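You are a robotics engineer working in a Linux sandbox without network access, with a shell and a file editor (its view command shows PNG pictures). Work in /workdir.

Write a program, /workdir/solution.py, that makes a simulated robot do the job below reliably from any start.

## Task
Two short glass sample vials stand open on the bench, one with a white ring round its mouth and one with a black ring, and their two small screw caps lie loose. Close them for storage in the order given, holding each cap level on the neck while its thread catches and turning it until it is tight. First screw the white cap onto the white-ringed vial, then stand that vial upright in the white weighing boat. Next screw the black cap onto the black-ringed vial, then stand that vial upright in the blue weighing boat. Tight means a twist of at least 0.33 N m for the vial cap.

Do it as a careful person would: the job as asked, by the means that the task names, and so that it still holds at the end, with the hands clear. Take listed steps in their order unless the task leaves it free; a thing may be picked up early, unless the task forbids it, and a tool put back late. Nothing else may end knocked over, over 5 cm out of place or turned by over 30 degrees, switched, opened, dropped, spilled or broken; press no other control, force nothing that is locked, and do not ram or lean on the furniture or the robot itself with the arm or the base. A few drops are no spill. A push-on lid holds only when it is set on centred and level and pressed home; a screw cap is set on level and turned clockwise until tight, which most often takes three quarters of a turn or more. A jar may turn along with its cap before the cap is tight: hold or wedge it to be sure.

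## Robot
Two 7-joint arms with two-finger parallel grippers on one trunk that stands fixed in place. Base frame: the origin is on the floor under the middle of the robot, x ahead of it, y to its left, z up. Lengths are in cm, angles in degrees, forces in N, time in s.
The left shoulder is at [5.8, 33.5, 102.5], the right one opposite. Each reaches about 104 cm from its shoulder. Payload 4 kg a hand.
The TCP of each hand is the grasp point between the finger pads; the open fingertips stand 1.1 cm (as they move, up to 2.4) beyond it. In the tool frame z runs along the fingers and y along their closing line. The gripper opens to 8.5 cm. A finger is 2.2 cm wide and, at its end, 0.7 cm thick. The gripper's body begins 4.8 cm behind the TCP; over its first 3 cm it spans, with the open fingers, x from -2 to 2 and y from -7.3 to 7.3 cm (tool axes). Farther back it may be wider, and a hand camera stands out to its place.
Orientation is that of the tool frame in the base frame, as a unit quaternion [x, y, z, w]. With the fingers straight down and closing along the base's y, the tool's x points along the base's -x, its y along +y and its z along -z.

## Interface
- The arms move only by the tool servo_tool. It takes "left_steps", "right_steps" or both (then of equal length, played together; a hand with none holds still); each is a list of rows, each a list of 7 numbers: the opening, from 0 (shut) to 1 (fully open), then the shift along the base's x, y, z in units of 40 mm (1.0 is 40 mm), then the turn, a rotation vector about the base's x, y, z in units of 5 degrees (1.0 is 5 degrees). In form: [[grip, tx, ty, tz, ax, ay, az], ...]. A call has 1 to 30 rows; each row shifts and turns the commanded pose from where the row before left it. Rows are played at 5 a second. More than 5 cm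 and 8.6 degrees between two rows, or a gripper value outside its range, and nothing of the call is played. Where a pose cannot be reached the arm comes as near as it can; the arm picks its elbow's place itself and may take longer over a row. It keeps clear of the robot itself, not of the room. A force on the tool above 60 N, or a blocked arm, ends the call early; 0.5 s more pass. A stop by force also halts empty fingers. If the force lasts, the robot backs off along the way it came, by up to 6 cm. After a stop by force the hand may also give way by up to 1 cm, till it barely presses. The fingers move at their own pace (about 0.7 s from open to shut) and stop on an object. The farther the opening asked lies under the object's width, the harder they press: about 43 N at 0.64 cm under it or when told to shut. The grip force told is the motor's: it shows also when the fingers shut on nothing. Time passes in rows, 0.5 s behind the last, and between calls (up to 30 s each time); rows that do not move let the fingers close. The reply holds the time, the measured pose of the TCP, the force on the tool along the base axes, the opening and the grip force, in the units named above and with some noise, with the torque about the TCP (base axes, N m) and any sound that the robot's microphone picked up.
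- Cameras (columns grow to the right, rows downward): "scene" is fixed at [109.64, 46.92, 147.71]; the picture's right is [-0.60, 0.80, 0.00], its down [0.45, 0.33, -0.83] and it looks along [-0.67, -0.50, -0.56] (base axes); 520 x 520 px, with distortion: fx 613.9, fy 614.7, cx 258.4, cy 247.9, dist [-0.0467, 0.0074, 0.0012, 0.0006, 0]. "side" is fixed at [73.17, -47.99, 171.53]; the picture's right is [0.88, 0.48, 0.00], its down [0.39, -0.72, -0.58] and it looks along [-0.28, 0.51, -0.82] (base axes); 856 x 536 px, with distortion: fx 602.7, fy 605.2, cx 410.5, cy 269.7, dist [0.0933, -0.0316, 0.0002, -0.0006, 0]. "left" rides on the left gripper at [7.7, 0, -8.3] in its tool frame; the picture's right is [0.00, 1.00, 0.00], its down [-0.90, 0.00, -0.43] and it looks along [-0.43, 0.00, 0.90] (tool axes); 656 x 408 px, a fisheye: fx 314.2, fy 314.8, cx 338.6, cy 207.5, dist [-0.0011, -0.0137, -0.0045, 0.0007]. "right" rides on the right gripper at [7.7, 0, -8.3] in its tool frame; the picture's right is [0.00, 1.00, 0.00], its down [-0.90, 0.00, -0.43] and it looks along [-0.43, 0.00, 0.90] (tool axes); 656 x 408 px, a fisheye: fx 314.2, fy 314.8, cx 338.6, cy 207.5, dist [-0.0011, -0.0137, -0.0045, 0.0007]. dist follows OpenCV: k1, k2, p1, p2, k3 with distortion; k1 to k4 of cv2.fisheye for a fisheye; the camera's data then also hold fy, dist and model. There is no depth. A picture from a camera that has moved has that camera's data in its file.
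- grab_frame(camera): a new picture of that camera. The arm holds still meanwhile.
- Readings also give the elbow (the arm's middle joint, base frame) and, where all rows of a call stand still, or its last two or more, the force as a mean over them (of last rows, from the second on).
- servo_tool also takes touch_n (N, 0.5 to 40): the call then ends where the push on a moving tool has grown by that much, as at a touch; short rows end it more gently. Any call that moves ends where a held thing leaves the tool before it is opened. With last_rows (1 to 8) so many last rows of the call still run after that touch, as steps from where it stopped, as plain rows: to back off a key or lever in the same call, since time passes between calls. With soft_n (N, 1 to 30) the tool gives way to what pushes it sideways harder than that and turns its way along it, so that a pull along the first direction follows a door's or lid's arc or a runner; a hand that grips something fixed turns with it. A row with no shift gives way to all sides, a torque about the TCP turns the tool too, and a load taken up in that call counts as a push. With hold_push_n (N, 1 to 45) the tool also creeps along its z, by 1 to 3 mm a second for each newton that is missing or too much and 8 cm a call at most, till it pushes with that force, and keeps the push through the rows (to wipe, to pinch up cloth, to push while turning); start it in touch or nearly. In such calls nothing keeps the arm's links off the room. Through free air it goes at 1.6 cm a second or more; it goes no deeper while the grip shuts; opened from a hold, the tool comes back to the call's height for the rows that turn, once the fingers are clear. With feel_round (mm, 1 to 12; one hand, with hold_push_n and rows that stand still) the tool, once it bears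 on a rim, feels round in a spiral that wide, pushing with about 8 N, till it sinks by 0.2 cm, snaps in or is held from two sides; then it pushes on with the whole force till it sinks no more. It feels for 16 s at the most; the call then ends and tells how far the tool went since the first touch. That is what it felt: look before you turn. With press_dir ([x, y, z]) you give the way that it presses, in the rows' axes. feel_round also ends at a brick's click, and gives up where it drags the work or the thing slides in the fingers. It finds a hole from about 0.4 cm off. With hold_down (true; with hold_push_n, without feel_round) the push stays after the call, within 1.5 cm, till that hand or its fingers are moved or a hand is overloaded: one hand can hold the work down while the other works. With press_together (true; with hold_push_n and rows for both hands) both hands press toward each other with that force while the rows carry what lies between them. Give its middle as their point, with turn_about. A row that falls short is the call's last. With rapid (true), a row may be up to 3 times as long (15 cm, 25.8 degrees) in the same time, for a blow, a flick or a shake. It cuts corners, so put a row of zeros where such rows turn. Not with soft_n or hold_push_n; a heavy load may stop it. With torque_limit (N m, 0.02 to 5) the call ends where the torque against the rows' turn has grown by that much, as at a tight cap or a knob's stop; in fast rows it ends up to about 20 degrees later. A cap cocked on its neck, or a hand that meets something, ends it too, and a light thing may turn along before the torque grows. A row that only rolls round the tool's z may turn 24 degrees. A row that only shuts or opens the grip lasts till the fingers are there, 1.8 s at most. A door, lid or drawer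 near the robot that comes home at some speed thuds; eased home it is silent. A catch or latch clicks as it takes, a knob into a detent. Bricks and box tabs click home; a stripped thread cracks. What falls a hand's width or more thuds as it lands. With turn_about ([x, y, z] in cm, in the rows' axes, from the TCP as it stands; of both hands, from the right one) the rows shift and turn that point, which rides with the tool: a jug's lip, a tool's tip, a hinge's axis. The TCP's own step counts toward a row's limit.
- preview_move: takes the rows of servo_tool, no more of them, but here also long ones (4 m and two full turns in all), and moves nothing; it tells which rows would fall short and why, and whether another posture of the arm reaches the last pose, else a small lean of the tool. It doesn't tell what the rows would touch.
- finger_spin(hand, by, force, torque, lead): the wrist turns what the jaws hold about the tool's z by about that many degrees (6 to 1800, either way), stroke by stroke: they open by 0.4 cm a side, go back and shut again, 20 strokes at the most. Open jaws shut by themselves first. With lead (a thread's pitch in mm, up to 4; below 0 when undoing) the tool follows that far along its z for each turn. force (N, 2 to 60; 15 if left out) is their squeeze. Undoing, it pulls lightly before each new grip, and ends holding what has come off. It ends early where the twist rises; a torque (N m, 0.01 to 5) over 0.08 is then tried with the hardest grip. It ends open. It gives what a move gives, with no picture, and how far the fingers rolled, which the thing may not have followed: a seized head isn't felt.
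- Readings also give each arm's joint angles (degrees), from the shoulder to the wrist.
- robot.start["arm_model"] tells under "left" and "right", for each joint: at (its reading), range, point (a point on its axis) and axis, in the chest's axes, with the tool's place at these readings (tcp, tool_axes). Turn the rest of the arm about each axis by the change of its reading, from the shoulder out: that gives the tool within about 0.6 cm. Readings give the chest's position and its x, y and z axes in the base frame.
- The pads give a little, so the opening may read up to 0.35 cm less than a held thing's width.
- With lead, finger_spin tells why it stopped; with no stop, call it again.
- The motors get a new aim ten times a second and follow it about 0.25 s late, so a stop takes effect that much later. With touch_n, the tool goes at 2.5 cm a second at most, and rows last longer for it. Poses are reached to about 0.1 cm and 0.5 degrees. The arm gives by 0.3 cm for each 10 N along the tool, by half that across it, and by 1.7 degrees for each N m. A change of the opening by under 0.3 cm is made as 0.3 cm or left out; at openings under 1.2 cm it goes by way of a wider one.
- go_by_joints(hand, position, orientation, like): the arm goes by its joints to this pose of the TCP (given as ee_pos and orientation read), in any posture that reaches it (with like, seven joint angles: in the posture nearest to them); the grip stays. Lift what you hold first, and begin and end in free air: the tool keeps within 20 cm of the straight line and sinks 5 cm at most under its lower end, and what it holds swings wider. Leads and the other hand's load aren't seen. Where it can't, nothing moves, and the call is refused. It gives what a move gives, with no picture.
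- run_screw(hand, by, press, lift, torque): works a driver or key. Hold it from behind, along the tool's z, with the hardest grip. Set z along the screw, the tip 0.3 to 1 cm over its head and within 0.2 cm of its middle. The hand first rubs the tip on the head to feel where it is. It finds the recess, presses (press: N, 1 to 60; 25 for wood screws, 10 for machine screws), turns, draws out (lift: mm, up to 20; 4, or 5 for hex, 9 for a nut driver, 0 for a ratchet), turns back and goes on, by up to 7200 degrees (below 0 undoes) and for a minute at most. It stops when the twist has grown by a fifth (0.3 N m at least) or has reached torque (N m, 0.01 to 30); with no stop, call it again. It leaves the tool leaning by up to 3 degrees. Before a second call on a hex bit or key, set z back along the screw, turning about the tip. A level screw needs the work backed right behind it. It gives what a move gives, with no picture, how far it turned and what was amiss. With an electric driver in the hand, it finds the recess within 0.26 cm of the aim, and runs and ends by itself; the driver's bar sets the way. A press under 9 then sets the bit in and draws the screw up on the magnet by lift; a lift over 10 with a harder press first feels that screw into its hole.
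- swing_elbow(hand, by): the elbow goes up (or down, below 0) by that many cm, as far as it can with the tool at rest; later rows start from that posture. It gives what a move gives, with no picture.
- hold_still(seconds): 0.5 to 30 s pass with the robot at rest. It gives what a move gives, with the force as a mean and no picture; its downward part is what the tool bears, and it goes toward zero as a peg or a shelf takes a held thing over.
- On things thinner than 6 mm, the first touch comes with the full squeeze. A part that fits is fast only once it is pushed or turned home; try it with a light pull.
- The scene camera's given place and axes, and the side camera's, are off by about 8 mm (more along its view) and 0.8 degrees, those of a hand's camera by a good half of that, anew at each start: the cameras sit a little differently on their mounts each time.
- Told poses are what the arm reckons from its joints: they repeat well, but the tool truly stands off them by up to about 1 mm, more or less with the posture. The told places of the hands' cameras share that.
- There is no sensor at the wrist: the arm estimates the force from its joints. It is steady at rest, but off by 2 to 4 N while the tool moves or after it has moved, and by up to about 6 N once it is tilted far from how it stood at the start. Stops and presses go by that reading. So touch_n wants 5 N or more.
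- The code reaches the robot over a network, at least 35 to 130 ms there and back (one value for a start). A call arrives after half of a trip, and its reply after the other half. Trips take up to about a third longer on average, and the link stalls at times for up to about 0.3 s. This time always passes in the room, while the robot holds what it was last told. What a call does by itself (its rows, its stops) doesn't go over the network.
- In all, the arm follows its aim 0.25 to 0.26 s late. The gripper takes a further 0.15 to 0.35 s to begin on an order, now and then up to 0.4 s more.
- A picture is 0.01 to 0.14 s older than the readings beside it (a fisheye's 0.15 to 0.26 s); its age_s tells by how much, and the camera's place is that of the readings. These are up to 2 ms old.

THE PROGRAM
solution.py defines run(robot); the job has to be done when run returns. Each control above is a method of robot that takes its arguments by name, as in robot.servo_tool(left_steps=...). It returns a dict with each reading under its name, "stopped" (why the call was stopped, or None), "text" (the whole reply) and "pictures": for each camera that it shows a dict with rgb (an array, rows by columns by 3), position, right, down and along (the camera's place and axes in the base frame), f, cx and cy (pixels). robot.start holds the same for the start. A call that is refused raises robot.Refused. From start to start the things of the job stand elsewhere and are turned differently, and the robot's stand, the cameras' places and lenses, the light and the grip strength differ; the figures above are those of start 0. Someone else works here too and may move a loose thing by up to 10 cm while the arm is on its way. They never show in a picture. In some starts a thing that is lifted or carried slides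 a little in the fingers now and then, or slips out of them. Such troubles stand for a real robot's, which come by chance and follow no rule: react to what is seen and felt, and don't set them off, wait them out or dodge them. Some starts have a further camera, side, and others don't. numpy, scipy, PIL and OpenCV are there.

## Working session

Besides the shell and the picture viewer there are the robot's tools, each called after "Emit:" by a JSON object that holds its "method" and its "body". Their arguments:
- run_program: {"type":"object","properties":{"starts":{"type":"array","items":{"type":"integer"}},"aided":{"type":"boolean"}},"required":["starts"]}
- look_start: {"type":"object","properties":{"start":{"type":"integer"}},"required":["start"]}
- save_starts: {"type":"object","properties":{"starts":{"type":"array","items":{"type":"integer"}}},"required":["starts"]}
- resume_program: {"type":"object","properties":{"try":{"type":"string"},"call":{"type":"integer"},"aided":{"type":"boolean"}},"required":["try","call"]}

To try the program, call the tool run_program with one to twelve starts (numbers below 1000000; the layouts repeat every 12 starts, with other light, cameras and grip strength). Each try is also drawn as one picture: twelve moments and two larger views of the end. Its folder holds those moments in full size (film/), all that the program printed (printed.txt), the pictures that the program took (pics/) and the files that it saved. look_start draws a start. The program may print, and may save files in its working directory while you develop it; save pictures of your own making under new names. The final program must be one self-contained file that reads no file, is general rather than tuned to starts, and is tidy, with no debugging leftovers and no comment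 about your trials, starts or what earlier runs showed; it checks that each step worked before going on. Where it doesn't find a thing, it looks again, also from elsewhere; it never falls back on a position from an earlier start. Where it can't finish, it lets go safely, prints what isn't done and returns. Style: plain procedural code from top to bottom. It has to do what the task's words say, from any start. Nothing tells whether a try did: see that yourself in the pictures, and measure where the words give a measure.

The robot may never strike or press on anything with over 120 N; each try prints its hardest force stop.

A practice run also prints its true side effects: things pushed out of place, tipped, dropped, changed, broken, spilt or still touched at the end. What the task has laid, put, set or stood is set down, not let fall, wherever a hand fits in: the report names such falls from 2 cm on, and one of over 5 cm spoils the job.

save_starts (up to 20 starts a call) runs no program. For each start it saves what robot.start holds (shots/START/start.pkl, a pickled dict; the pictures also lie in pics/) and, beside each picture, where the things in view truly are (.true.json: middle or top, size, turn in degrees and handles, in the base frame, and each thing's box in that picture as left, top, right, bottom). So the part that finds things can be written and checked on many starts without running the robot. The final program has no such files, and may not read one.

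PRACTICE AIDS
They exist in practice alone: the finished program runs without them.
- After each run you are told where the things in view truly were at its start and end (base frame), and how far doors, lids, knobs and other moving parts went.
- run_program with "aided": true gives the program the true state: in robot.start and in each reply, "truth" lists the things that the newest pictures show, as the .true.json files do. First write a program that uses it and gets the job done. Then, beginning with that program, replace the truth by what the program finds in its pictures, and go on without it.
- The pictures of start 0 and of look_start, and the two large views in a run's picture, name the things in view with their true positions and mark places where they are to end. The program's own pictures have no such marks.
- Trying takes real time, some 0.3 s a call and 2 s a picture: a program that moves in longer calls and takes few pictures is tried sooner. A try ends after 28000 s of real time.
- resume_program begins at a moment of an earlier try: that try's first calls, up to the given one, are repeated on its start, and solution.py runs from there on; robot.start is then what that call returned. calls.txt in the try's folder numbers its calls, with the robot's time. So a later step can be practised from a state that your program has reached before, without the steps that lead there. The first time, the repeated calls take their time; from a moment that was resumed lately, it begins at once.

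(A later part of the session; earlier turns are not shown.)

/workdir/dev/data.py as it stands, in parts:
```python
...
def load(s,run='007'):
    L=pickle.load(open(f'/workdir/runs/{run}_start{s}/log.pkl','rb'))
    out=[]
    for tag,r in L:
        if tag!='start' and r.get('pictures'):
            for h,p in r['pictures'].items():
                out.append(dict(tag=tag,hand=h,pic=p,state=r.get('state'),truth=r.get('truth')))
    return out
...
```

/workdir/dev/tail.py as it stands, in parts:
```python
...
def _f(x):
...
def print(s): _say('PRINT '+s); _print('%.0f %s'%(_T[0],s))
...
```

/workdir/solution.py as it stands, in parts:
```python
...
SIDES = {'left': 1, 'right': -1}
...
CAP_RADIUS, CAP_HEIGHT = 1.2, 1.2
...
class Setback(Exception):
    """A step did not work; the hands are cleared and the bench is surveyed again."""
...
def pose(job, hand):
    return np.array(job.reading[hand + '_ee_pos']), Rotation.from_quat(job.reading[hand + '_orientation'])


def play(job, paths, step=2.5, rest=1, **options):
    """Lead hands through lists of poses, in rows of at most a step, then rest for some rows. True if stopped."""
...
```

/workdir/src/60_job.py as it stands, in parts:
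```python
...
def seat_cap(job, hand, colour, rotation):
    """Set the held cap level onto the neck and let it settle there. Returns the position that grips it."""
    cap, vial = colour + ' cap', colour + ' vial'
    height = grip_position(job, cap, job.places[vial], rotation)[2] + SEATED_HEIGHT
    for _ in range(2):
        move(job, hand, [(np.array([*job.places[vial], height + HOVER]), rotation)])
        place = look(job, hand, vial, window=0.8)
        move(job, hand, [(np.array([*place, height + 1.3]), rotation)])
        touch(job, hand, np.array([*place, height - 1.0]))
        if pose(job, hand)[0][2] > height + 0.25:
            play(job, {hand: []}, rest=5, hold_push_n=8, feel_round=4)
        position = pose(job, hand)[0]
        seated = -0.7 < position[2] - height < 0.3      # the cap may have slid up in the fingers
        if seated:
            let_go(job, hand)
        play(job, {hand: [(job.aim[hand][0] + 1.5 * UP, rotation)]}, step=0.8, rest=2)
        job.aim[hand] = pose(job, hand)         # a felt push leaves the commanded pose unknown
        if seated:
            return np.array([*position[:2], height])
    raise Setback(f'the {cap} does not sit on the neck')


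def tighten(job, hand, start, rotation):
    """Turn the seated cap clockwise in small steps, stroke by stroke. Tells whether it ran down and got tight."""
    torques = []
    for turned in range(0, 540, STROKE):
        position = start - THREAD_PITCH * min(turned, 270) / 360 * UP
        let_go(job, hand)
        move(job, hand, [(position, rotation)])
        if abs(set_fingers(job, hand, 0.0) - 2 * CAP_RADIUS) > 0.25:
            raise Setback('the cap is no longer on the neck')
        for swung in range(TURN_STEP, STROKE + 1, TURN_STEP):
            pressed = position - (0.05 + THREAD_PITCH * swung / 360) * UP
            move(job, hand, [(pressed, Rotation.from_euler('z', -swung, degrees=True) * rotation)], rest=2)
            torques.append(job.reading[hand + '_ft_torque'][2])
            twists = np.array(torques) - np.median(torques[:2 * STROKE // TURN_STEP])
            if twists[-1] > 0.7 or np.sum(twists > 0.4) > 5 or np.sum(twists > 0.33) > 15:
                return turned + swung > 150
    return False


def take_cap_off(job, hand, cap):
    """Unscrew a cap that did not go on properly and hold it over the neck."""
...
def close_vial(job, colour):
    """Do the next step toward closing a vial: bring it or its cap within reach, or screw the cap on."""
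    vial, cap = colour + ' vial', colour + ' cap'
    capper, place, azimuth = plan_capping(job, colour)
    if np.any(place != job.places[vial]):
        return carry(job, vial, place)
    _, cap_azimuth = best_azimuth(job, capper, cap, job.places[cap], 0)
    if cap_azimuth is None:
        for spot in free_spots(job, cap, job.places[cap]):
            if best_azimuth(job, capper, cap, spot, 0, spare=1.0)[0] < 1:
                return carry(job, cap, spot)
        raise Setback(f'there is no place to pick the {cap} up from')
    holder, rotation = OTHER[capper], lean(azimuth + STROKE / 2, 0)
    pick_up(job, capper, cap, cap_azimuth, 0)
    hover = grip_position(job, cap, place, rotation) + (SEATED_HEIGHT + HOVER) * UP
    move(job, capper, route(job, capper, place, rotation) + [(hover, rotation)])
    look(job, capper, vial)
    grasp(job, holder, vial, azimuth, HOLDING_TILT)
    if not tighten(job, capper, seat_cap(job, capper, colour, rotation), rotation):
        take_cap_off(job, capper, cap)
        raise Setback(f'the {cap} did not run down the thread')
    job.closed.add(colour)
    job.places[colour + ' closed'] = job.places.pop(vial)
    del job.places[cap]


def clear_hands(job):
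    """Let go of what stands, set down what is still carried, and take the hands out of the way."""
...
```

Emit:
{"method": "run_program", "body": {"starts": [48,49,50,51,52,53,54,55,56,57,58,59], "aided": true}}

```text
start 48: the program ran to its end; ended at 472 s after 293 calls; force stops 0; side effects: none; picture: runs/012_start48/film.png
truly, at the start (base frame, cm): vial middle [63.5, 26.4, 89.0], turned -28.0 degrees; weighing boat middle [76.6, 10.6, 87.0], turned -144.0 degrees; vial middle [56.7, -28.8, 89.0], turned -7.0 degrees; weighing boat middle [60.3, 2.4, 87.0], turned -30.0 degrees; vial cap middle [67.0, -18.0, 86.6], turned -90.0 degrees
truly, at the end (base frame, cm): vial middle [76.8, 10.6, 89.4], turned -40.0 degrees; weighing boat middle [76.6, 10.6, 87.0], turned -144.0 degrees; vial middle [60.5, 2.5, 89.4], turned 21.0 degrees; weighing boat middle [60.3, 2.4, 87.0], turned -30.0 degrees; vial cap middle [85.0, 50.0, 95.3], turned -90.0 degrees; tall vial middle [85.0, 50.0, 90.8], turned -90.0 degrees; stirring rod middle [83.0, -30.0, 86.3], turned -88.0 degrees; teaspoon middle [84.0, 28.0, 86.7], turned -86.0 degrees; vial cap middle [60.5, 2.5, 92.1], turned -6.0 degrees; vial cap middle [76.8, 10.6, 92.1], turned 78.0 degrees
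truly, parts that move: balance tare button slides from 0 (shut) to 2 (open) mm: -0 at the start, -0 to -0 on the way, -0 at the end; pellet press power button slides from 0 (shut) to 2 (open) mm: -0 at the start, -0 to -0 on the way, -0 at the end; pellet press release button slides from 0 (shut) to 2 (open) mm: -0 at the start, -0 to -0 on the way, -0 at the end; pellet press start button slides from 0 (shut) to 2 (open) mm: -0 at the start, -0 to -0 on the way, -0 at the end; pellet press guard door turns from 0 (shut) to 115 (open) degrees: 0 at the start, 0 to 0 on the way, 0 at the end; mixer cup slides from 0 (shut) to 3 (open) mm: -0 at the start, -0 to -0 on the way, -0 at the end; balance right door slides from 0 (shut) to 150 (open) mm: 0 at the start, 0 to 0 on the way, 0 at the end; balance sliding lid slides from 0 (shut) to 150 (open) mm: 0 at the start, 0 to 0 on the way, 0 at the end
472 Both vials are closed tight and stand in their boats.

start 49: the program ran to its end; ended at 634 s after 380 calls; force stops 0; side effects: none; picture: runs/012_start49/film.png
truly, at the start (base frame, cm): vial middle [64.8, 25.2, 89.0], turned -164.0 degrees; weighing boat middle [85.1, 6.7, 87.0], turned 97.0 degrees; vial middle [73.0, 18.7, 89.0], turned 123.0 degrees; weighing boat middle [86.8, 19.4, 87.0], turned 163.0 degrees
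truly, at the end (base frame, cm): vial middle [85.2, 6.7, 89.4], turned -175.0 degrees; weighing boat middle [85.1, 6.7, 87.0], turned 97.0 degrees; vial middle [87.0, 19.3, 89.4], turned 124.0 degrees; weighing boat middle [86.8, 19.4, 87.0], turned 163.0 degrees
truly, parts that move: pellet press power button slides from 0 (shut) to 2 (open) mm: -0 at the start, -0 to -0 on the way, -0 at the end; mixer cup slides from 0 (shut) to 3 (open) mm: -0 at the start, -0 to -0 on the way, -0 at the end; balance tare button slides from 0 (shut) to 2 (open) mm: -0 at the start, -0 to -0 on the way, -0 at the end; pellet press release button slides from 0 (shut) to 2 (open) mm: -0 at the start, -0 to -0 on the way, -0 at the end; balance right door slides from 0 (shut) to 150 (open) mm: 0 at the start, 0 to 0 on the way, 0 at the end; pellet press guard door turns from 0 (shut) to 115 (open) degrees: 0 at the start, 0 to 0 on the way, 0 at the end; pellet press start button slides from 0 (shut) to 2 (open) mm: -0 at the start, -0 to -0 on the way, -0 at the end; pellet press ram slides from 0 (shut) to 10 (open) mm: -0 at the start, -0 to -0 on the way, -0 at the end
634 Both vials are closed tight and stand in their boats.

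start 50: the program ran to its end; ended at 696 s after 420 calls; force stops 0; side effects: none; picture: runs/012_start50/film.png
truly, at the start (base frame, cm): vial middle [79.4, 0.1, 89.0], turned 163.0 degrees; weighing boat middle [79.3, -9.0, 87.0], turned -34.0 degrees; vial middle [68.5, 2.0, 89.0], turned 127.0 degrees; weighing boat middle [77.9, -25.6, 87.0], turned 142.0 degrees; vial cap middle [72.0, 18.0, 86.6], turned -90.0 degrees; vial cap middle [72.0, -18.0, 86.6], turned -90.0 degrees
truly, at the end (base frame, cm): vial middle [79.2, -8.9, 89.4], turned 151.0 degrees; weighing boat middle [79.3, -9.0, 87.0], turned -33.0 degrees; vial middle [77.9, -25.7, 89.4], turned 81.0 degrees; weighing boat middle [77.9, -25.6, 87.0], turned 142.0 degrees; vial cap middle [77.9, -25.7, 92.1], turned -56.0 degrees; vial cap middle [90.0, 50.0, 95.3], turned -90.0 degrees
truly, parts that move: balance tare button slides from 0 (shut) to 2 (open) mm: -0 at the start, -0 to -0 on the way, -0 at the end; pellet press power button slides from 0 (shut) to 2 (open) mm: -0 at the start, -0 to -0 on the way, -0 at the end; pellet press release button slides from 0 (shut) to 2 (open) mm: -0 at the start, -0 to -0 on the way, -0 at the end; pellet press start button slides from 0 (shut) to 2 (open) mm: -0 at the start, -0 to -0 on the way, -0 at the end; pellet press guard door turns from 0 (shut) to 115 (open) degrees: 0 at the start, 0 to 0 on the way, 0 at the end; mixer cup slides from 0 (shut) to 3 (open) mm: -0 at the start, -0 to -0 on the way, -0 at the end; balance right door slides from 0 (shut) to 150 (open) mm: 0 at the start, 0 to 0 on the way, 0 at the end
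696 Both vials are closed tight and stand in their boats.

start 51: the program ran to its end; ended at 647 s after 399 calls; force stops 0; side effects: none; picture: runs/012_start51/film.png
truly, at the start (base frame, cm): vial middle [73.5, -0.5, 89.0], turned 101.0 degrees; weighing boat middle [83.7, -4.4, 87.0], turned 164.0 degrees; vial middle [63.3, -21.7, 89.0], turned -59.0 degrees; weighing boat middle [76.0, -14.6, 87.0], turned -176.0 degrees; vial cap middle [72.0, 13.0, 86.6], turned -90.0 degrees; vial cap middle [72.0, -23.0, 86.6], turned -90.0 degrees
truly, at the end (base frame, cm): vial middle [83.7, -4.5, 89.4], turned 91.0 degrees; weighing boat middle [83.7, -4.4, 87.0], turned 165.0 degrees; vial middle [76.2, -14.5, 89.4], turned -59.0 degrees; weighing boat middle [76.0, -14.6, 87.0], turned -176.0 degrees; vial cap middle [76.2, -14.5, 92.1], turned -23.0 degrees; vial cap middle [90.0, 45.0, 95.3], turned -90.0 degrees; tall vial middle [90.0, 45.0, 90.8], turned -90.0 degrees
truly, parts that move: pellet press power button slides from 0 (shut) to 2 (open) mm: -0 at the start, -0 to -0 on the way, -0 at the end; balance tare button slides from 0 (shut) to 2 (open) mm: -0 at the start, -0 to -0 on the way, -0 at the end; pellet press release button slides from 0 (shut) to 2 (open) mm: -0 at the start, -0 to -0 on the way, -0 at the end; mixer cup slides from 0 (shut) to 3 (open) mm: -0 at the start, -0 to -0 on the way, -0 at the end; pellet press start button slides from 0 (shut) to 2 (open) mm: -0 at the start, -0 to -0 on the way, -0 at the end; pellet press guard door turns from 0 (shut) to 115 (open) degrees: 0 at the start, 0 to 0 on the way, 0 at the end; balance right door slides from 0 (shut) to 150 (open) mm: 0 at the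 start, 0 to 0 on the way, 0 at the end
647 Both vials are closed tight and stand in their boats.

start 52: the program ran to its end; ended at 661 s after 392 calls; force stops 0; side effects: none; picture: runs/012_start52/film.png
truly, at the start (base frame, cm): vial middle [83.8, -2.0, 89.0], turned -50.0 degrees; weighing boat middle [62.8, 21.5, 87.0], turned 25.0 degrees; vial middle [61.0, 10.7, 89.0], turned 64.0 degrees; weighing boat middle [74.8, 3.9, 87.0], turned -66.0 degrees; vial cap middle [72.0, -18.0, 86.6], turned -90.0 degrees
truly, at the end (base frame, cm): vial middle [62.8, 21.6, 89.4], turned -28.0 degrees; weighing boat middle [62.8, 21.5, 87.0], turned 25.0 degrees; vial middle [74.9, 3.9, 89.4], turned 51.0 degrees; weighing boat middle [74.8, 3.9, 87.0], turned -66.0 degrees; vial cap middle [62.8, 21.6, 92.1], turned -48.0 degrees; vial cap middle [90.0, 50.0, 95.3], turned -90.0 degrees
truly, parts that move: balance tare button slides from 0 (shut) to 2 (open) mm: -0 at the start, -0 to -0 on the way, -0 at the end; pellet press power button slides from 0 (shut) to 2 (open) mm: -0 at the start, -0 to -0 on the way, -0 at the end; pellet press release button slides from 0 (shut) to 2 (open) mm: -0 at the start, -0 to -0 on the way, -0 at the end; pellet press start button slides from 0 (shut) to 2 (open) mm: -0 at the start, -0 to -0 on the way, -0 at the end; pellet press guard door turns from 0 (shut) to 115 (open) degrees: 0 at the start, 0 to 0 on the way, 0 at the end; mixer cup slides from 0 (shut) to 3 (open) mm: -0 at the start, -0 to -0 on the way, -0 at the end
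661 Both vials are closed tight and stand in their boats.

start 53: the program ran to its end; ended at 549 s after 332 calls; force stops 0; side effects: none; picture: runs/012_start53/film.png
truly, at the start (base frame, cm): vial middle [63.9, 8.0, 89.0], turned 126.0 degrees; weighing boat middle [57.0, 9.7, 87.0], turned -94.0 degrees; vial middle [56.0, -2.4, 89.0], turned 121.0 degrees; weighing boat middle [69.0, -6.0, 87.0], turned 116.0 degrees; vial cap middle [67.0, 18.0, 86.6], turned -90.0 degrees; vial cap middle [67.0, -18.0, 86.6], turned -90.0 degrees
truly, at the end (base frame, cm): vial middle [57.3, 8.7, 89.4], turned 99.0 degrees; weighing boat middle [57.1, 8.8, 87.0], turned -90.0 degrees; vial middle [69.2, -5.9, 89.4], turned 92.0 degrees; weighing boat middle [69.0, -6.0, 87.0], turned 116.0 degrees; vial cap middle [57.3, 8.7, 92.1], turned 116.0 degrees; vial cap middle [85.0, 50.0, 95.3], turned -90.0 degrees; tall vial middle [85.0, 50.0, 90.8], turned -90.0 degrees; stirring rod middle [83.0, -30.0, 86.3], turned -88.0 degrees; teaspoon middle [84.0, 28.0, 86.7], turned -86.0 degrees; vial cap middle [69.2, -5.9, 92.1], turned -18.0 degrees
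truly, parts that move: balance tare button slides from 0 (shut) to 2 (open) mm: -0 at the start, -0 to -0 on the way, -0 at the end; pellet press power button slides from 0 (shut) to 2 (open) mm: -0 at the start, -0 to -0 on the way, -0 at the end; pellet press release button slides from 0 (shut) to 2 (open) mm: -0 at the start, -0 to -0 on the way, -0 at the end; pellet press start button slides from 0 (shut) to 2 (open) mm: -0 at the start, -0 to -0 on the way, -0 at the end; pellet press guard door turns from 0 (shut) to 115 (open) degrees: 0 at the start, 0 to 0 on the way, 0 at the end; mixer cup slides from 0 (shut) to 3 (open) mm: -0 at the start, -0 to -0 on the way, -0 at the end; balance right door slides from 0 (shut) to 150 (open) mm: 0 at the start, 0 to 0 on the way, 0 at the end
549 Both vials are closed tight and stand in their boats.

start 54: the program ran to its end; ended at 700 s after 421 calls; force stops 0; side effects: none; picture: runs/012_start54/film.png
truly, at the start (base frame, cm): vial middle [76.8, 9.5, 89.0], turned -50.0 degrees; weighing boat middle [74.0, -1.6, 87.0], turned 129.0 degrees; vial middle [59.7, -14.9, 89.0], turned -53.0 degrees; weighing boat middle [62.4, -6.7, 87.0], turned -115.0 degrees; vial cap middle [72.0, -23.0, 86.6], turned -90.0 degrees
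truly, at the end (base frame, cm): vial middle [74.0, -1.5, 89.4], turned -59.0 degrees; weighing boat middle [74.0, -1.6, 87.0], turned 129.0 degrees; vial middle [62.4, -6.7, 89.4], turned -48.0 degrees; weighing boat middle [62.4, -6.7, 87.0], turned -115.0 degrees; vial cap middle [62.4, -6.7, 92.1], turned -8.0 degrees; vial cap middle [90.0, 45.0, 95.3], turned -90.0 degrees; tall vial middle [90.0, 45.0, 90.8], turned -90.0 degrees
truly, parts that move: pellet press power button slides from 0 (shut) to 2 (open) mm: -0 at the start, -0 to -0 on the way, -0 at the end; balance tare button slides from 0 (shut) to 2 (open) mm: -0 at the start, -0 to -0 on the way, -0 at the end; pellet press release button slides from 0 (shut) to 2 (open) mm: -0 at the start, -0 to -0 on the way, -0 at the end; mixer cup slides from 0 (shut) to 3 (open) mm: -0 at the start, -0 to -0 on the way, -0 at the end; pellet press start button slides from 0 (shut) to 2 (open) mm: -0 at the start, -0 to -0 on the way, -0 at the end; pellet press guard door turns from 0 (shut) to 115 (open) degrees: 0 at the start, 0 to 0 on the way, 0 at the end; balance right door slides from 0 (shut) to 150 (open) mm: 0 at the start, 0 to 0 on the way, 0 at the end
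700 Both vials are closed tight and stand in their boats.

start 55: the program ran to its end; ended at 373 s after 200 calls; force stops 0; side effects: none; picture: runs/012_start55/film.png
truly, at the start (base frame, cm): vial middle [80.5, 17.1, 89.0], turned 14.0 degrees; weighing boat middle [77.7, -3.0, 87.0], turned -137.0 degrees; vial middle [65.1, -7.3, 89.0], turned 165.0 degrees; weighing boat middle [79.7, -17.2, 87.0], turned -130.0 degrees; vial cap middle [72.0, -23.0, 86.6], turned -90.0 degrees
truly, at the end (base frame, cm): vial middle [69.2, 20.0, 89.0], turned 14.0 degrees; weighing boat middle [77.7, -3.0, 87.0], turned -137.0 degrees; vial middle [65.1, -7.3, 89.0], turned 165.0 degrees; weighing boat middle [79.7, -17.2, 87.0], turned -130.0 degrees; vial cap middle [69.5, 19.9, 92.1], turned -71.0 degrees; vial cap middle [72.0, -23.0, 86.6], turned -90.0 degrees; vial cap middle [90.0, 45.0, 95.3], turned -90.0 degrees; tall vial middle [90.0, 45.0, 90.8], turned -90.0 degrees
truly, parts that move: pellet press power button slides from 0 (shut) to 2 (open) mm: -0 at the start, -0 to -0 on the way, -0 at the end; balance tare button slides from 0 (shut) to 2 (open) mm: -0 at the start, -0 to -0 on the way, -0 at the end; pellet press release button slides from 0 (shut) to 2 (open) mm: -0 at the start, -0 to -0 on the way, -0 at the end; mixer cup slides from 0 (shut) to 3 (open) mm: -0 at the start, -0 to -0 on the way, -0 at the end; pellet press start button slides from 0 (shut) to 2 (open) mm: -0 at the start, -0 to -0 on the way, -0 at the end; pellet press guard door turns from 0 (shut) to 115 (open) degrees: 0 at the start, 0 to 0 on the way, 0 at the end; balance right door slides from 0 (shut) to 150 (open) mm: 0 at the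 start, 0 to 0 on the way, 0 at the end; balance sliding lid slides from 0 (shut) to 150 (open) mm: 0 at the start, 0 to 0 on the way, 0 at the end
211 Setback: the cap is no longer on the neck.
272 Setback: the white vial cannot be found.
322 Setback: the white vial cannot be found.
373 Setback: the white vial cannot be found.
373 Not done: the white-ringed vial is not closed and does not stand in the white boat.
373 Not done: the black-ringed vial is not closed and does not stand in the blue boat.

start 56: the program ran to its end; ended at 481 s after 295 calls; force stops 0; side effects: none; picture: runs/012_start56/film.png
truly, at the start (base frame, cm): vial middle [69.5, 22.2, 89.0], turned 3.0 degrees; weighing boat middle [63.7, 6.8, 87.0], turned 128.0 degrees; vial middle [67.9, -28.4, 89.0], turned 150.0 degrees; weighing boat middle [67.9, -8.2, 87.0], turned 74.0 degrees; vial cap middle [67.0, 18.0, 86.6], turned -90.0 degrees; vial cap middle [67.0, -18.0, 86.6], turned -90.0 degrees
truly, at the end (base frame, cm): vial middle [63.8, 6.8, 89.4], turned -10.0 degrees; weighing boat middle [63.7, 6.8, 87.0], turned 128.0 degrees; vial middle [68.0, -8.1, 89.4], turned 165.0 degrees; weighing boat middle [67.9, -8.3, 87.0], turned 74.0 degrees; vial cap middle [85.0, 50.0, 95.3], turned -90.0 degrees; tall vial middle [85.0, 50.0, 90.8], turned -90.0 degrees; vial cap middle [63.8, 6.8, 92.1], turned 0.0 degrees; vial cap middle [68.0, -8.1, 92.1], turned -13.0 degrees; stirring rod middle [83.0, -30.0, 86.3], turned -88.0 degrees; teaspoon middle [84.0, 28.0, 86.7], turned -86.0 degrees
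truly, parts that move: balance tare button slides from 0 (shut) to 2 (open) mm: -0 at the start, -0 to -0 on the way, -0 at the end; pellet press power button slides from 0 (shut) to 2 (open) mm: -0 at the start, -0 to -0 on the way, -0 at the end; pellet press release button slides from 0 (shut) to 2 (open) mm: -0 at the start, -0 to -0 on the way, -0 at the end; pellet press start button slides from 0 (shut) to 2 (open) mm: -0 at the start, -0 to -0 on the way, -0 at the end; pellet press guard door turns from 0 (shut) to 115 (open) degrees: 0 at the start, 0 to 0 on the way, 0 at the end; mixer cup slides from 0 (shut) to 3 (open) mm: -0 at the start, -0 to -0 on the way, -0 at the end; balance right door slides from 0 (shut) to 150 (open) mm: 0 at the start, 0 to 0 on the way, 0 at the end; pellet press ram slides from 0 (shut) to 10 (open) mm: -0 at the start, -0 to -0 on the way, -0 at the end
481 Both vials are closed tight and stand in their boats.

start 57: the program ran to its end; ended at 688 s after 422 calls; force stops 0; side effects: none; picture: runs/012_start57/film.png
truly, at the start (base frame, cm): vial middle [74.1, 2.1, 89.0], turned -60.0 degrees; weighing boat middle [84.6, 5.8, 87.0], turned 153.0 degrees; vial middle [79.3, -15.4, 89.0], turned -122.0 degrees; weighing boat middle [62.9, -5.1, 87.0], turned -179.0 degrees; vial cap middle [72.0, 23.0, 86.6], turned -90.0 degrees; vial cap middle [72.0, -13.0, 86.6], turned -90.0 degrees
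truly, at the end (base frame, cm): vial middle [84.6, 5.7, 89.4], turned -70.0 degrees; weighing boat middle [84.6, 5.8, 87.0], turned 153.0 degrees; vial middle [63.2, -5.0, 89.4], turned -131.0 degrees; weighing boat middle [62.9, -5.1, 87.0], turned -179.0 degrees; vial cap middle [63.2, -5.0, 92.1], turned -34.0 degrees; vial cap middle [90.0, 55.0, 95.3], turned -90.0 degrees
truly, parts that move: pellet press power button slides from 0 (shut) to 2 (open) mm: -0 at the start, -0 to -0 on the way, -0 at the end; balance tare button slides from 0 (shut) to 2 (open) mm: -0 at the start, -0 to -0 on the way, -0 at the end; pellet press release button slides from 0 (shut) to 2 (open) mm: -0 at the start, -0 to -0 on the way, -0 at the end; pellet press start button slides from 0 (shut) to 2 (open) mm: -0 at the start, -0 to -0 on the way, -0 at the end; mixer cup slides from 0 (shut) to 3 (open) mm: -0 at the start, -0 to -0 on the way, -0 at the end; pellet press guard door turns from 0 (shut) to 115 (open) degrees: 0 at the start, 0 to 0 on the way, 0 at the end; pellet press ram slides from 0 (shut) to 10 (open) mm: -0 at the start, -0 to -0 on the way, -0 at the end
688 Both vials are closed tight and stand in their boats.

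start 58: the program ran to its end; ended at 492 s after 303 calls; force stops 0; side effects: none; picture: runs/012_start58/film.png
truly, at the start (base frame, cm): vial middle [55.7, 28.0, 89.0], turned 134.0 degrees; weighing boat middle [70.6, 7.6, 87.0], turned 96.0 degrees; vial middle [65.9, -23.8, 89.0], turned -84.0 degrees; weighing boat middle [73.5, -1.8, 87.0], turned -179.0 degrees; vial cap middle [67.0, 18.0, 86.6], turned -90.0 degrees; vial cap middle [67.0, -18.0, 86.6], turned -90.0 degrees
truly, at the end (base frame, cm): vial middle [70.6, 7.5, 89.4], turned 113.0 degrees; weighing boat middle [70.6, 7.6, 87.0], turned 96.0 degrees; vial middle [73.8, -1.8, 89.4], turned -76.0 degrees; weighing boat middle [73.5, -1.8, 87.0], turned -179.0 degrees; vial cap middle [85.0, 50.0, 95.3], turned -90.0 degrees; tall vial middle [85.0, 50.0, 90.8], turned -90.0 degrees; stirring rod middle [83.0, -30.0, 86.3], turned -88.0 degrees; vial cap middle [70.6, 7.5, 92.1], turned 74.0 degrees; teaspoon middle [84.0, 28.0, 86.7], turned -86.0 degrees
truly, parts that move: balance tare button slides from 0 (shut) to 2 (open) mm: -0 at the start, -0 to -0 on the way, -0 at the end; pellet press power button slides from 0 (shut) to 2 (open) mm: -0 at the start, -0 to -0 on the way, -0 at the end; pellet press release button slides from 0 (shut) to 2 (open) mm: -0 at the start, -0 to -0 on the way, -0 at the end; pellet press start button slides from 0 (shut) to 2 (open) mm: -0 at the start, -0 to -0 on the way, -0 at the end; pellet press guard door turns from 0 (shut) to 115 (open) degrees: 0 at the start, 0 to 0 on the way, 0 at the end; mixer cup slides from 0 (shut) to 3 (open) mm: -0 at the start, -0 to -0 on the way, -0 at the end; balance right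 door slides from 0 (shut) to 150 (open) mm: 0 at the start, 0 to 0 on the way, 0 at the end; pellet press ram slides from 0 (shut) to 10 (open) mm: -0 at the start, -0 to -0 on the way, -0 at the end
492 Both vials are closed tight and stand in their boats.

start 59: the program ran to its end; ended at 587 s after 365 calls; force stops 0; side effects: none; picture: runs/012_start59/film.png
truly, at the start (base frame, cm): vial middle [65.5, 37.3, 89.0], turned -88.0 degrees; weighing boat middle [76.4, 6.4, 87.0], turned -163.0 degrees; vial middle [63.5, -18.0, 89.0], turned 100.0 degrees; weighing boat middle [80.7, 16.4, 87.0], turned 96.0 degrees
truly, at the end (base frame, cm): vial middle [76.5, 6.4, 89.4], turned -117.0 degrees; weighing boat middle [76.4, 6.3, 87.0], turned -162.0 degrees; vial middle [80.8, 16.3, 89.4], turned 121.0 degrees; weighing boat middle [80.7, 16.4, 87.0], turned 96.0 degrees; vial cap middle [80.8, 16.3, 92.1], turned -6.0 degrees; vial cap middle [90.0, 55.0, 95.3], turned -90.0 degrees
truly, parts that move: balance tare button slides from 0 (shut) to 2 (open) mm: -0 at the start, -0 to -0 on the way, -0 at the end; pellet press power button slides from 0 (shut) to 2 (open) mm: -0 at the start, -0 to -0 on the way, -0 at the end; pellet press release button slides from 0 (shut) to 2 (open) mm: -0 at the start, -0 to -0 on the way, -0 at the end; pellet press start button slides from 0 (shut) to 2 (open) mm: -0 at the start, -0 to -0 on the way, -0 at the end; mixer cup slides from 0 (shut) to 3 (open) mm: -0 at the start, -0 to -0 on the way, -0 at the end; pellet press guard door turns from 0 (shut) to 115 (open) degrees: 0 at the start, 0 to 0 on the way, 0 at the end; balance right door slides from 0 (shut) to 150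 (open) mm: 0 at the start, 0 to 0 on the way, 0 at the end; top bench unit drawer slides from 0 (shut) to 475 (open) mm: 0 at the start, 0 to 0 on the way, 0 at the end
587 Both vials are closed tight and stand in their boats.
```

```bash
cd /workdir && awk '$1>=186 && $1<=216' runs/012_start55/trace.txt | sed 's/ J\[[^]]*\]//; s/boat\[[^]]*\] *//g' | cut -c1-330 | grep -v "^ *[0-9.]* > look"; python3 - <<'E'
import pickle
L=pickle.load(open('/workdir/runs/012_start55/log.pkl','rb'))
t=0
for i,(n,k,r,last) in enumerate(L):
    t=r.get('time',t)
    if 180<t<218:
        print(i+1,n[:5],[(o['name'][-3:],o['centre'],o['tilt']) for o in r.get('truth',[]) if o['name'] in('vial','vial cap') and 5<o['centre'][1]<30])
E
```

```text
 187.5    #99 servo{'touch_n': 6} l [69.26,20.02,94.17] R(70,0) w2.4 F[-1.4,1.6,2.7] T0.0 oT-0.15 ff39.7 !! stopped in row 11 (left hand): the force on the tool changed by as much as was asked; the commanded pose now lies on the row's line, as far along as the tool got
 189.1    #100 servo l [69.26,20.02,94.18] R(70,0) w3.53 F[-1.2,1.6,2.1] T0.01 oT-0.16 ff0.0
 190.5    #101 servo l [69.24,20.01,95.67] R(70,0) w3.53 F[-1.6,1.6,1.5] T-0.15 oT-0.14 ff0.0
 190.5 > tighten(left,[69.26, 20.02, 93.97],R(70,0))
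 191.4    #102 servo l [69.23,20.05,93.93] R(70,0) w3.53 F[-1.4,0.4,-0.5] T-0.07 oT-0.15 ff0.1
 193.0    #103 servo l [69.23,20.05,93.93] R(70,0) w2.4 F[-1.4,0.6,-0.4] T-0.09 oT-0.16 ff39.0
 194.3    #104 servo l [69.23,20.05,93.93] R(64,0) w2.4 F[-0.5,0.8,0.3] T-0.06 oT-0.15 ff38.9
 195.5    #105 servo l [69.23,20.06,93.93] R(58,0) w2.4 F[-1.3,0.6,0.5] T0.12 oT-0.14 ff39.3
 196.6    #106 servo l [69.23,20.05,93.93] R(52,0) w2.4 F[0.2,2.2,0.4] T-0.02 oT-0.15 ff39.1
 197.8    #107 servo l [69.23,20.04,93.92] R(46,0) w2.4 F[0.4,2.3,2.2] T-0.14 oT-0.16 ff38.7
 199.0    #108 servo l [69.23,20.04,93.92] R(40,0) w2.4 F[-1.1,2.2,1.8] T-0.13 oT-0.17 ff38.3
 200.2    #109 servo l [69.23,20.04,93.92] R(34,0) w2.4 F[-1.0,1.4,1.8] T-0.09 oT-0.17 ff38.8
 201.4    #110 servo l [69.25,20.04,93.92] R(28,0) w2.4 F[-0.4,1.4,1.8] T-0.08 oT-0.17 ff38.9
 202.6    #111 servo l [69.25,20.05,93.92] R(22,0) w2.4 F[-1.0,0.4,2.5] T-0.17 oT-0.15 ff38.7
 203.8    #112 servo l [69.25,20.04,93.92] R(16,0) w2.4 F[-0.9,1.4,1.8] T-0.02 oT-0.15 ff39.1
 205.0    #113 servo l [69.26,20.03,93.92] R(10,0) w2.4 F[-1.0,0.8,1.2] T0.01 oT-0.15 ff39.3
 206.7    #114 servo l [69.22,20.08,93.79] R(10,0) w3.53 F[-1.0,1.0,-1.5] T0.01 oT-0.15 ff0.0
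 209.3    #115 servo l [69.24,20.04,93.88] R(70,0) w3.53 F[-0.2,1.7,0.1] T-0.07 oT-0.16 ff0.2
 211.0    #116 servo l [69.31,20.08,93.98] R(70,0) w2.69 F[2.1,0.4,1.9] T-0.12 oT-0.13 ff38.4
 211.0 PRINT Setback: the cap is no longer on the neck.
 211.0 > clear_hands()
 212.6    #117 servo l [69.21,20.12,93.88] R(70,0) w3.79 F[-0.9,1.5,0.3] T-0.05 oT-0.26 ff0.0
 212.6 > withdraw(left)
 214.4    #118 servo l [67.43,20.43,102.92] R(70,0) w3.79 F[0.1,0.6,0.8] T-0.08 oT-0.26 ff0.0
94 servo [('ial', [69.2, 20.0, 89.0], 0), ('cap', [69.4, 20.1, 96.9], 0)]
95 servo [('ial', [69.2, 20.0, 89.0], 0), ('cap', [69.4, 20.1, 96.9], 0)]
96 servo [('ial', [69.2, 20.0, 89.0], 0), ('cap', [69.3, 20.2, 96.9], 0)]
97 grab_ [('ial', [69.2, 20.0, 89.0], 0), ('cap', [69.3, 20.2, 96.9], 0)]
98 servo [('ial', [69.2, 20.0, 89.0], 0), ('cap', [69.3, 20.1, 93.8], 0)]
99 servo [('ial', [69.2, 20.0, 89.0], 0), ('cap', [69.3, 20.1, 92.6], 0)]
100 servo [('ial', [69.2, 20.0, 89.0], 0), ('cap', [69.3, 20.4, 92.2], 32)]
101 servo [('ial', [69.2, 20.0, 89.0], 0), ('cap', [69.3, 20.4, 92.2], 32)]
102 servo [('ial', [69.2, 20.0, 89.0], 0), ('cap', [69.3, 20.4, 92.2], 32)]
103 servo [('ial', [69.2, 20.0, 89.0], 0), ('cap', [69.4, 20.3, 92.2], 31)]
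104 servo [('ial', [69.2, 20.0, 89.0], 0), ('cap', [69.4, 20.3, 92.2], 31)]
105 servo [('ial', [69.2, 20.0, 89.0], 0), ('cap', [69.4, 20.3, 92.2], 31)]
106 servo [('ial', [69.2, 20.0, 89.0], 0), ('cap', [69.4, 20.3, 92.2], 31)]
107 servo [('ial', [69.2, 20.0, 89.0], 0), ('cap', [69.5, 20.3, 92.2], 31)]
108 servo [('ial', [69.2, 20.0, 89.0], 0), ('cap', [69.5, 20.2, 92.2], 31)]
109 servo [('ial', [69.2, 20.0, 89.0], 0), ('cap', [69.5, 20.2, 92.2], 31)]
110 servo [('ial', [69.2, 20.0, 89.0], 0), ('cap', [69.5, 20.2, 92.2], 31)]
111 servo [('ial', [69.2, 20.0, 89.0], 0), ('cap', [69.6, 20.1, 92.2], 31)]
112 servo [('ial', [69.2, 20.0, 89.0], 0), ('cap', [69.6, 20.1, 92.2], 31)]
113 servo [('ial', [69.2, 20.0, 89.0], 0), ('cap', [69.6, 20.1, 92.2], 31)]
114 servo [('ial', [69.2, 20.0, 89.0], 0), ('cap', [69.5, 19.9, 92.1], 30)]
115 servo [('ial', [69.2, 20.0, 89.0], 0), ('cap', [69.5, 19.9, 92.1], 30)]
116 servo [('ial', [69.1, 20.1, 89.0], 0), ('cap', [69.3, 20.0, 92.1], 27)]
117 servo [('ial', [69.2, 20.0, 89.0], 0), ('cap', [69.5, 19.9, 92.1], 27)]
118 servo [('ial', [69.2, 20.0, 89.0], 0), ('cap', [69.5, 19.9, 92.1], 27)]
```

```bash
cd /workdir && cat > dev/slide.py <<'E'
# in-hand offset of caps / vials through each hold; prints the holds where it changes
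import sys,pickle,glob,numpy as np
from scipy.spatial.transform import Rotation as R
tot=0
for d in sorted(sum([glob.glob(f'/workdir/runs/{int(a):03d}_start*') for a in sys.argv[1:]],[]),key=lambda x:int(x.split('start')[1])):
    s=int(d.split('start')[1]); L=pickle.load(open(d+'/log.pkl','rb'))
    for h in('left','right'):
        hold=[]
        for i,(n,k,r,last) in enumerate(L+[('end',{},{h+'_width':9},None)]):
            if h+'_width' not in r: continue
            if r[h+'_width']<2.9 and r[h+'_finger_force']>15:
                kind='vial cap' if r[h+'_width']<2.5 else 'vial'
                c=[(np.array(o['centre'])-r[h+'_ee_pos'],o['tilt']) for o in r.get('truth',[]) if o['name']==kind]
                c=[x for x in c if np.linalg.norm(x[0])<4]
                if c: hold.append((i+1,R.from_quat(r[h+'_orientation']).inv().apply(c[0][0]),c[0][1],r[h+'_ee_pos'],kind,r[h+'_finger_force']))
            elif hold:
                P=np.array([x[3] for x in hold]); O=np.array([x[1] for x in hold])
                if np.ptp(P,axis=0).max()>3:
                    tot+=1; dev=np.linalg.norm(O-O[0],axis=1)
                    if dev.max()>0.27:
                        out=[];prev=None
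                        for x in hold:
                            if prev is None or np.linalg.norm(x[1]-prev)>0.17: out.append('#%d %s/%d z%.1f'%(x[0],np.round(x[1],2).tolist(),x[2],x[3][2])); prev=x[1]
                        print(s,h[0],hold[0][4][-3:],'ff%.0f'%hold[0][5],' '.join(out).replace(', ',','))
                hold=[]
print(tot,'carries')
E
python3 dev/slide.py 9 10 11 12
```

```text
19 l cap ff42 #85 [0.06,-0.01,1.98]/0 z88.6 #86 [0.13,-0.02,1.77]/0 z96.0
22 l cap ff39 #25 [0.15,-0.01,1.89]/0 z88.5 #26 [0.1,0.13,1.62]/0 z95.9 #47 [0.14,-0.05,1.64]/0 z93.6
22 l cap ff39 #294 [0.2,-0.05,1.91]/0 z88.5 #295 [0.08,0.07,2.04]/2 z95.9
28 l cap ff33 #55 [0.06,0.07,2.06]/0 z88.7 #56 [0.14,0.06,1.71]/2 z89.4
32 r cap ff30 #166 [0.15,-0.06,1.99]/0 z88.6 #167 [0.11,-0.1,1.74]/0 z98.4
33 l ial ff36 #175 [-0.28,-0.05,1.74]/0 z90.7 #176 [-1.1,0.05,3.12]/3 z93.8
34 l cap ff41 #27 [0.13,0.05,1.93]/0 z88.5 #28 [0.15,0.02,1.36]/0 z98.5
34 l ial ff42 #133 [0.01,0.03,1.85]/0 z90.8 #134 [0.03,-0.04,1.66]/0 z94.1
36 r cap ff44 #166 [0.08,-0.01,1.9]/0 z88.5 #167 [0.09,-0.04,1.72]/0 z98.4 #181 [0.04,0.04,1.56]/0 z95.2
36 r cap ff44 #220 [0.13,0.03,1.92]/0 z88.5 #221 [0.1,-0.01,1.62]/0 z98.4
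42 l cap ff37 #85 [0.25,0.19,2.01]/0 z88.6 #86 [-0.07,0.01,2.02]/1 z98.5
45 l cap ff36 #85 [0.1,0.06,1.97]/0 z88.6 #86 [0.02,0.04,1.64]/0 z98.4
50 r ial ff36 #397 [0.04,0.07,1.88]/0 z90.8 #398 [-0.05,0.06,1.63]/1 z95.0
55 l cap ff38 #85 [0.22,0.01,1.94]/0 z88.5 #86 [0.08,-0.03,1.54]/0 z98.4
56 l ial ff40 #132 [0.04,-0.03,1.88]/0 z90.9 #133 [0.01,-0.05,1.61]/0 z95.0
59 l cap ff40 #58 [0.07,-0.06,1.97]/0 z88.6 #71 [0.08,-0.07,1.58]/0 z95.3
59 l ial ff40 #342 [-0.27,-0.02,1.95]/0 z90.9 #343 [-0.3,-0.03,1.76]/2 z95.2
246 carries
```

```bash
cd /workdir && grep -h -B1 "feel_round" runs/0{08,09,10,11,12}_start*/trace.txt | sed 's/ J\[[^]]*\]//' | grep -v '^--' | paste - - | python3 -c "
import sys,re
for l in sys.stdin:
    a,b=l.split('\t'); za=re.search(r',(9\d\.\d+)\]',a)[1]; zb=re.search(r',(9\d\.\d+)\]',b)[1]
    print('%.1fs'%(float(b.split()[0])-float(a.split()[0])),za,zb,re.search(r'w[\d.]+',b)[0],re.search(r'F\[[^]]*\]',b)[0],b.split('touch:')[-1].strip()[:100].replace('stopped in row 5',''))
" | cut -c1-120; grep -n "touch_n.*w2\.[34].*stopped" runs/012_start48/trace.txt | cut -c1-90;  awk '$1>=128 && $1<=136' runs/012_start59/trace.txt | grep servo | cut -c1-100
```

```text
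6.6s 94.59 93.98 w2.39 F[2.3,-1.1,2.2] [-0.31, 0.11, -0.58] /  (left hand): it sank and bears again, or is held from two
6.3s 94.6 94.01 w2.45 F[1.6,-1.2,0.7] [0.0, 0.29, -0.58] /  (left hand): it sank and bears again, or is held from two si
2.7s 94.58 93.99 w2.41 F[0.0,0.0,-0.9] [-0.09, 0.05, -0.57] /  (left hand): it sank and bears again, or is held from two
4.5s 94.59 93.99 w2.44 F[0.9,1.6,1.4] [0.12, 0.04, -0.57] /  (left hand): it sank and bears again, or is held from two s
4.7s 94.62 94.02 w2.4 F[-0.4,0.2,2.2] [0.17, 0.16, -0.58] /  (left hand): it sank and bears again, or is held from two s
17.5s 94.54 93.98 w2.39 F[0.0,1.8,7.2] [-0.01, -0.03, 0.0]
6.6s 94.51 93.9 w2.4 F[1.2,0.1,0.9] [-0.19, 0.23, -0.58] /  (right hand): it sank and bears again, or is held from two s
17.6s 94.47 93.91 w2.45 F[2.6,1.4,6.3] [-0.13, -0.09, 0.0]
6.9s 94.52 93.94 w2.39 F[1.5,1.6,0.4] [0.34, 0.15, -0.57] /  (left hand): it sank and bears again, or is held from two s
3.9s 94.51 93.93 w2.4 F[-1.2,-2.6,2.2] [0.01, 0.18, -0.58] /  (left hand): it sank and bears again, or is held from two 
6.3s 94.56 94.0 w2.39 F[1.4,-0.6,-0.4] [-0.27, 0.05, -0.58] /  (right hand): it sank and bears again, or is held from tw
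6.3s 94.52 93.95 w2.4 F[-0.5,1.7,2.1] [-0.05, 0.33, -0.57] /  (left hand): it sank and bears again, or is held from two 
8.4s 94.6 94.01 w2.4 F[-0.7,2.4,1.9] [0.14, -0.33, -0.58] /  (left hand): it sank and bears again, or is held from two s
6.3s 94.57 93.98 w2.4 F[-0.2,0.3,0.9] [-0.32, 0.15, -0.58] /  (right hand): it sank and bears again, or is held from two
17.2s 94.52 94.5 w2.39 F[-0.7,0.2,7.5] [0.02, -0.04, -0.01]
7.9s 94.51 93.95 w2.39 F[-0.1,-0.1,2.2] [-0.13, -0.4, -0.56] /  (left hand): it sank and bears again, or is held from tw
5.2s 94.46 93.87 w2.41 F[1.8,1.7,0.3] [-0.23, -0.19, -0.58] /  (right hand): it sank and bears again, or is held from tw
4.2s 94.36 93.77 w2.4 F[-0.6,-0.6,1.7] [0.0, 0.18, -0.58] /  (right hand): it sank and bears again, or is held from two 
3.6s 94.55 93.98 w2.45 F[0.2,2.3,0.6] [-0.09, -0.12, -0.58] /  (right hand): it sank and bears again, or is held from tw
6.1s 94.6 94.01 w2.39 F[0.4,0.5,1.9] [-0.27, -0.03, -0.58] /  (right hand): it sank and bears again, or is held from two
3.9s 94.27 93.67 w2.43 F[3.3,-1.2,2.1] [-0.19, 0.12, -0.57] /  (right hand): it sank and bears again, or is held from tw
5.1s 94.58 94.02 w2.39 F[0.6,2.4,-0.6] [-0.21, -0.17, -0.57] /  (left hand): it sank and bears again, or is held from tw
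5.8s 94.54 93.93 w2.39 F[1.6,1.4,0.7] [-0.13, -0.27, -0.58] /  (left hand): it sank and bears again, or is held from two
6.3s 94.54 93.97 w2.4 F[-0.3,0.4,-1.3] [-0.26, 0.11, -0.58] /  (right hand): it sank and bears again, or is held from tw
4.1s 94.57 93.99 w2.44 F[1.7,0.2,1.5] [0.11, 0.09, -0.57] /  (left hand): it sank and bears again, or is held from two s
8.8s 94.49 93.91 w2.39 F[-0.8,-0.5,0.9] [-0.45, 0.03, -0.58] /  (right hand): it sank and bears again, or is held from t
4.2s 94.54 93.92 w2.39 F[0.1,-0.2,-0.2] [-0.17, 0.01, -0.57] /  (right hand): it sank and bears again, or is held from t
6.5s 94.55 93.95 w2.39 F[0.2,-1.1,2.5] [-0.23, 0.29, -0.58] /  (right hand): it sank and bears again, or is held from tw
2.9s 94.62 94.02 w2.45 F[1.6,0.3,3.0] [0.03, -0.04, -0.58] /  (left hand): it sank and bears again, or is held from two 
6.4s 94.57 93.98 w2.41 F[1.9,0.2,2.3] [-0.29, 0.1, -0.58] /  (right hand): it sank and bears again, or is held from two 
17.8s 94.3 93.68 w2.4 F[-1.9,0.3,8.1] [0.01, -0.02, 0.0]
6.3s 94.55 93.96 w2.4 F[0.3,-0.7,0.6] [-0.31, 0.09, -0.58] /  (right hand): it sank and bears again, or is held from two
6.3s 94.63 94.02 w2.39 F[-0.6,-0.5,2.7] [-0.25, 0.2, -0.58] /  (right hand): it sank and bears again, or is held from tw
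5.5s 94.61 94.0 w2.39 F[-1.4,0.5,2.1] [-0.32, -0.04, -0.58] /  (right hand): it sank and bears again, or is held from tw
3.8s 94.54 93.93 w2.39 F[2.8,-2.4,1.9] [-0.13, -0.03, -0.58] /  (right hand): it sank and bears again, or is held from t
6.6s 94.62 94.03 w2.4 F[0.5,2.2,1.5] [-0.17, 0.28, -0.59] /  (right hand): it sank and bears again, or is held from two 
4.2s 94.25 93.65 w2.4 F[0.6,0.3,1.8] [0.06, 0.14, -0.58] /  (left hand): it sank and bears again, or is held from two si
6.3s 94.61 94.05 w2.4 F[0.4,0.6,-0.6] [-0.28, 0.1, -0.58] /  (right hand): it sank and bears again, or is held from two 
123:  85.3    #41 servo{'touch_n': 6} l [63.47,26.3,93.96] R(76,0) w2.41 F[-0.6,0.6,1.0] T
317: 297.8    #180 servo{'touch_n': 6} r [56.61,-28.77,94.09] R(-21,0) w2.41 F[-2.8,-0.5,-
 128.2    #68 servo r [64.95,36.68,88.58] R(49,70) w2.64 F[-1.1,1.8,-0.7] T-0.14 J[51,66,2,65,2,-20,
 129.1    #69 servo l [65.66,37.41,98.46] R(80,0) w2.4 F[0.5,-0.4,-0.7] T0.05 J[7,44,26,55,-18,85,-6
 130.3    #71 servo l [65.45,37.11,95.28] R(80,0) w2.4 F[0.5,0.8,0.0] T0.19 J[8,45,26,60,-18,79,-64]
 133.2    #72 servo{'touch_n': 6} l [65.44,37.12,94.25] R(80,0) w2.4 F[0.6,-0.6,1.3] T0.02 J[8,45,26
```

```bash
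cd /workdir && python3 - <<'E'
def sub(f,a,b):
    s=open('src/'+f).read(); assert s.count(a)==1,(f,a,s.count(a)); open('src/'+f,'w').write(s.replace(a,b))
sub('60_job.py','''        if pose(job, hand)[0][2] > height + 0.25:
            play(job, {hand: []}, rest=5, hold_push_n=8, feel_round=4)
''','''        play(job, {hand: []}, rest=5, hold_push_n=8, feel_round=4)
''')
sub('60_job.py','''2 * CAP_RADIUS) > 0.25:
            raise Setback('the cap is no longer on the neck')
''','''2 * CAP_RADIUS) > 0.2:
            return False
''')
sub('60_job.py','''        take_cap_off(job, capper, cap)
''','''        if job.reading[capper + '_width'] > 2 * CAP_RADIUS - 0.2:
            take_cap_off(job, capper, cap)
''')
E
cat > dev/test_off.py <<'E'

def _run(robot):
    job = SimpleNamespace(robot=robot, reading=robot.start, opening=dict.fromkeys(SIDES, 0.0), held=dict.fromkeys(SIDES), bench=86.0, edge=55.0, closed=set(), setbacks=0)
    job.aim = {hand: pose(job, hand) for hand in SIDES}
    job.places={'white vial':pose(job,'left')[0][:2],'white cap':np.array([66.,11.])}
    def show(w): print(w+' '+str([(o['name'][-3:],o['centre'],o['tilt']) for o in job.reading.get('truth',[]) if o['name'] in('vial','vial cap') and 5<o['centre'][1]<30])+' w%s %s'%(job.reading['left_width'],_f(pose(job,'left')[1])))
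    show('start')
    take_cap_off(job,'left','white cap'); show('off')
    clear_hands(job); show('end')
E
cat src/*.py dev/tail.py dev/test_off.py > solution.py; grep -n -B2 "> clear_hands" runs/012_start48/trace.txt | grep servo | head -2 | cut -c1-100
```

```text
186- 169.1    #103 servo l [63.5,26.3,93.68] R(41,0) w2.41 F[1.6,-1.2,2.7] T0.59 J[19,43,26,66,-18,7
187- 170.4    #104 servo l [63.53,26.32,93.65] R(36,0) w2.41 F[2.8,-0.7,2.6] T0.63 J[18,43,25,66,-17
```

Emit:
{"method": "resume_program", "body": {"try": "012_start55", "call": 116, "aided": true}}

```text
start 55: the program ran to its end; ended at 265 s after 12 calls; force stops 0; side effects: none; picture: runs/013_start55/film.png
truly, at the start (base frame, cm): vial middle [80.5, 17.1, 89.0], turned 14.0 degrees; weighing boat middle [77.7, -3.0, 87.0], turned -137.0 degrees; vial middle [65.1, -7.3, 89.0], turned 165.0 degrees; weighing boat middle [79.7, -17.2, 87.0], turned -130.0 degrees; vial cap middle [72.0, -23.0, 86.6], turned -90.0 degrees
truly, at the end (base frame, cm): vial middle [68.7, 19.6, 89.0], turned 62.0 degrees; weighing boat middle [77.7, -3.0, 87.0], turned -137.0 degrees; vial middle [65.1, -7.3, 89.0], turned 165.0 degrees; weighing boat middle [79.7, -17.2, 87.0], turned -130.0 degrees; vial cap middle [72.0, -23.0, 86.6], turned -90.0 degrees; vial cap middle [65.6, 11.7, 86.6], turned 60.0 degrees; tall vial middle [90.0, 45.0, 90.8], turned -90.0 degrees
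truly, parts that move: pellet press power button slides from 0 (shut) to 2 (open) mm: -0 at the start, -0 to -0 on the way, -0 at the end; balance tare button slides from 0 (shut) to 2 (open) mm: -0 at the start, -0 to -0 on the way, -0 at the end; pellet press release button slides from 0 (shut) to 2 (open) mm: -0 at the start, -0 to -0 on the way, -0 at the end; mixer cup slides from 0 (shut) to 3 (open) mm: -0 at the start, -0 to -0 on the way, -0 at the end; pellet press start button slides from 0 (shut) to 2 (open) mm: -0 at the start, -0 to -0 on the way, -0 at the end; pellet press guard door turns from 0 (shut) to 115 (open) degrees: 0 at the start, 0 to 0 on the way, 0 at the end; balance right door slides from 0 (shut) to 150 (open) mm: 0 at the start, 0 to 0 on the way, 0 at the end; balance sliding lid slides from 0 (shut) to 150 (open) mm: 0 at the start, 0 to 0 on the way, 0 at the end
0 start [('ial', [69.1, 20.1, 89.0], 0), ('cap', [69.3, 20.0, 92.1], 27)] w2.69 R(70,0)
242 off [('ial', [68.8, 19.6, 89.0], 1), ('cap', [68.8, 19.6, 95.0], 1)] w2.45 R(41,0)
265 end [('ial', [68.7, 19.6, 89.0], 0), ('cap', [65.6, 11.7, 86.6], 0)] w3.53 R(-0,20)
```

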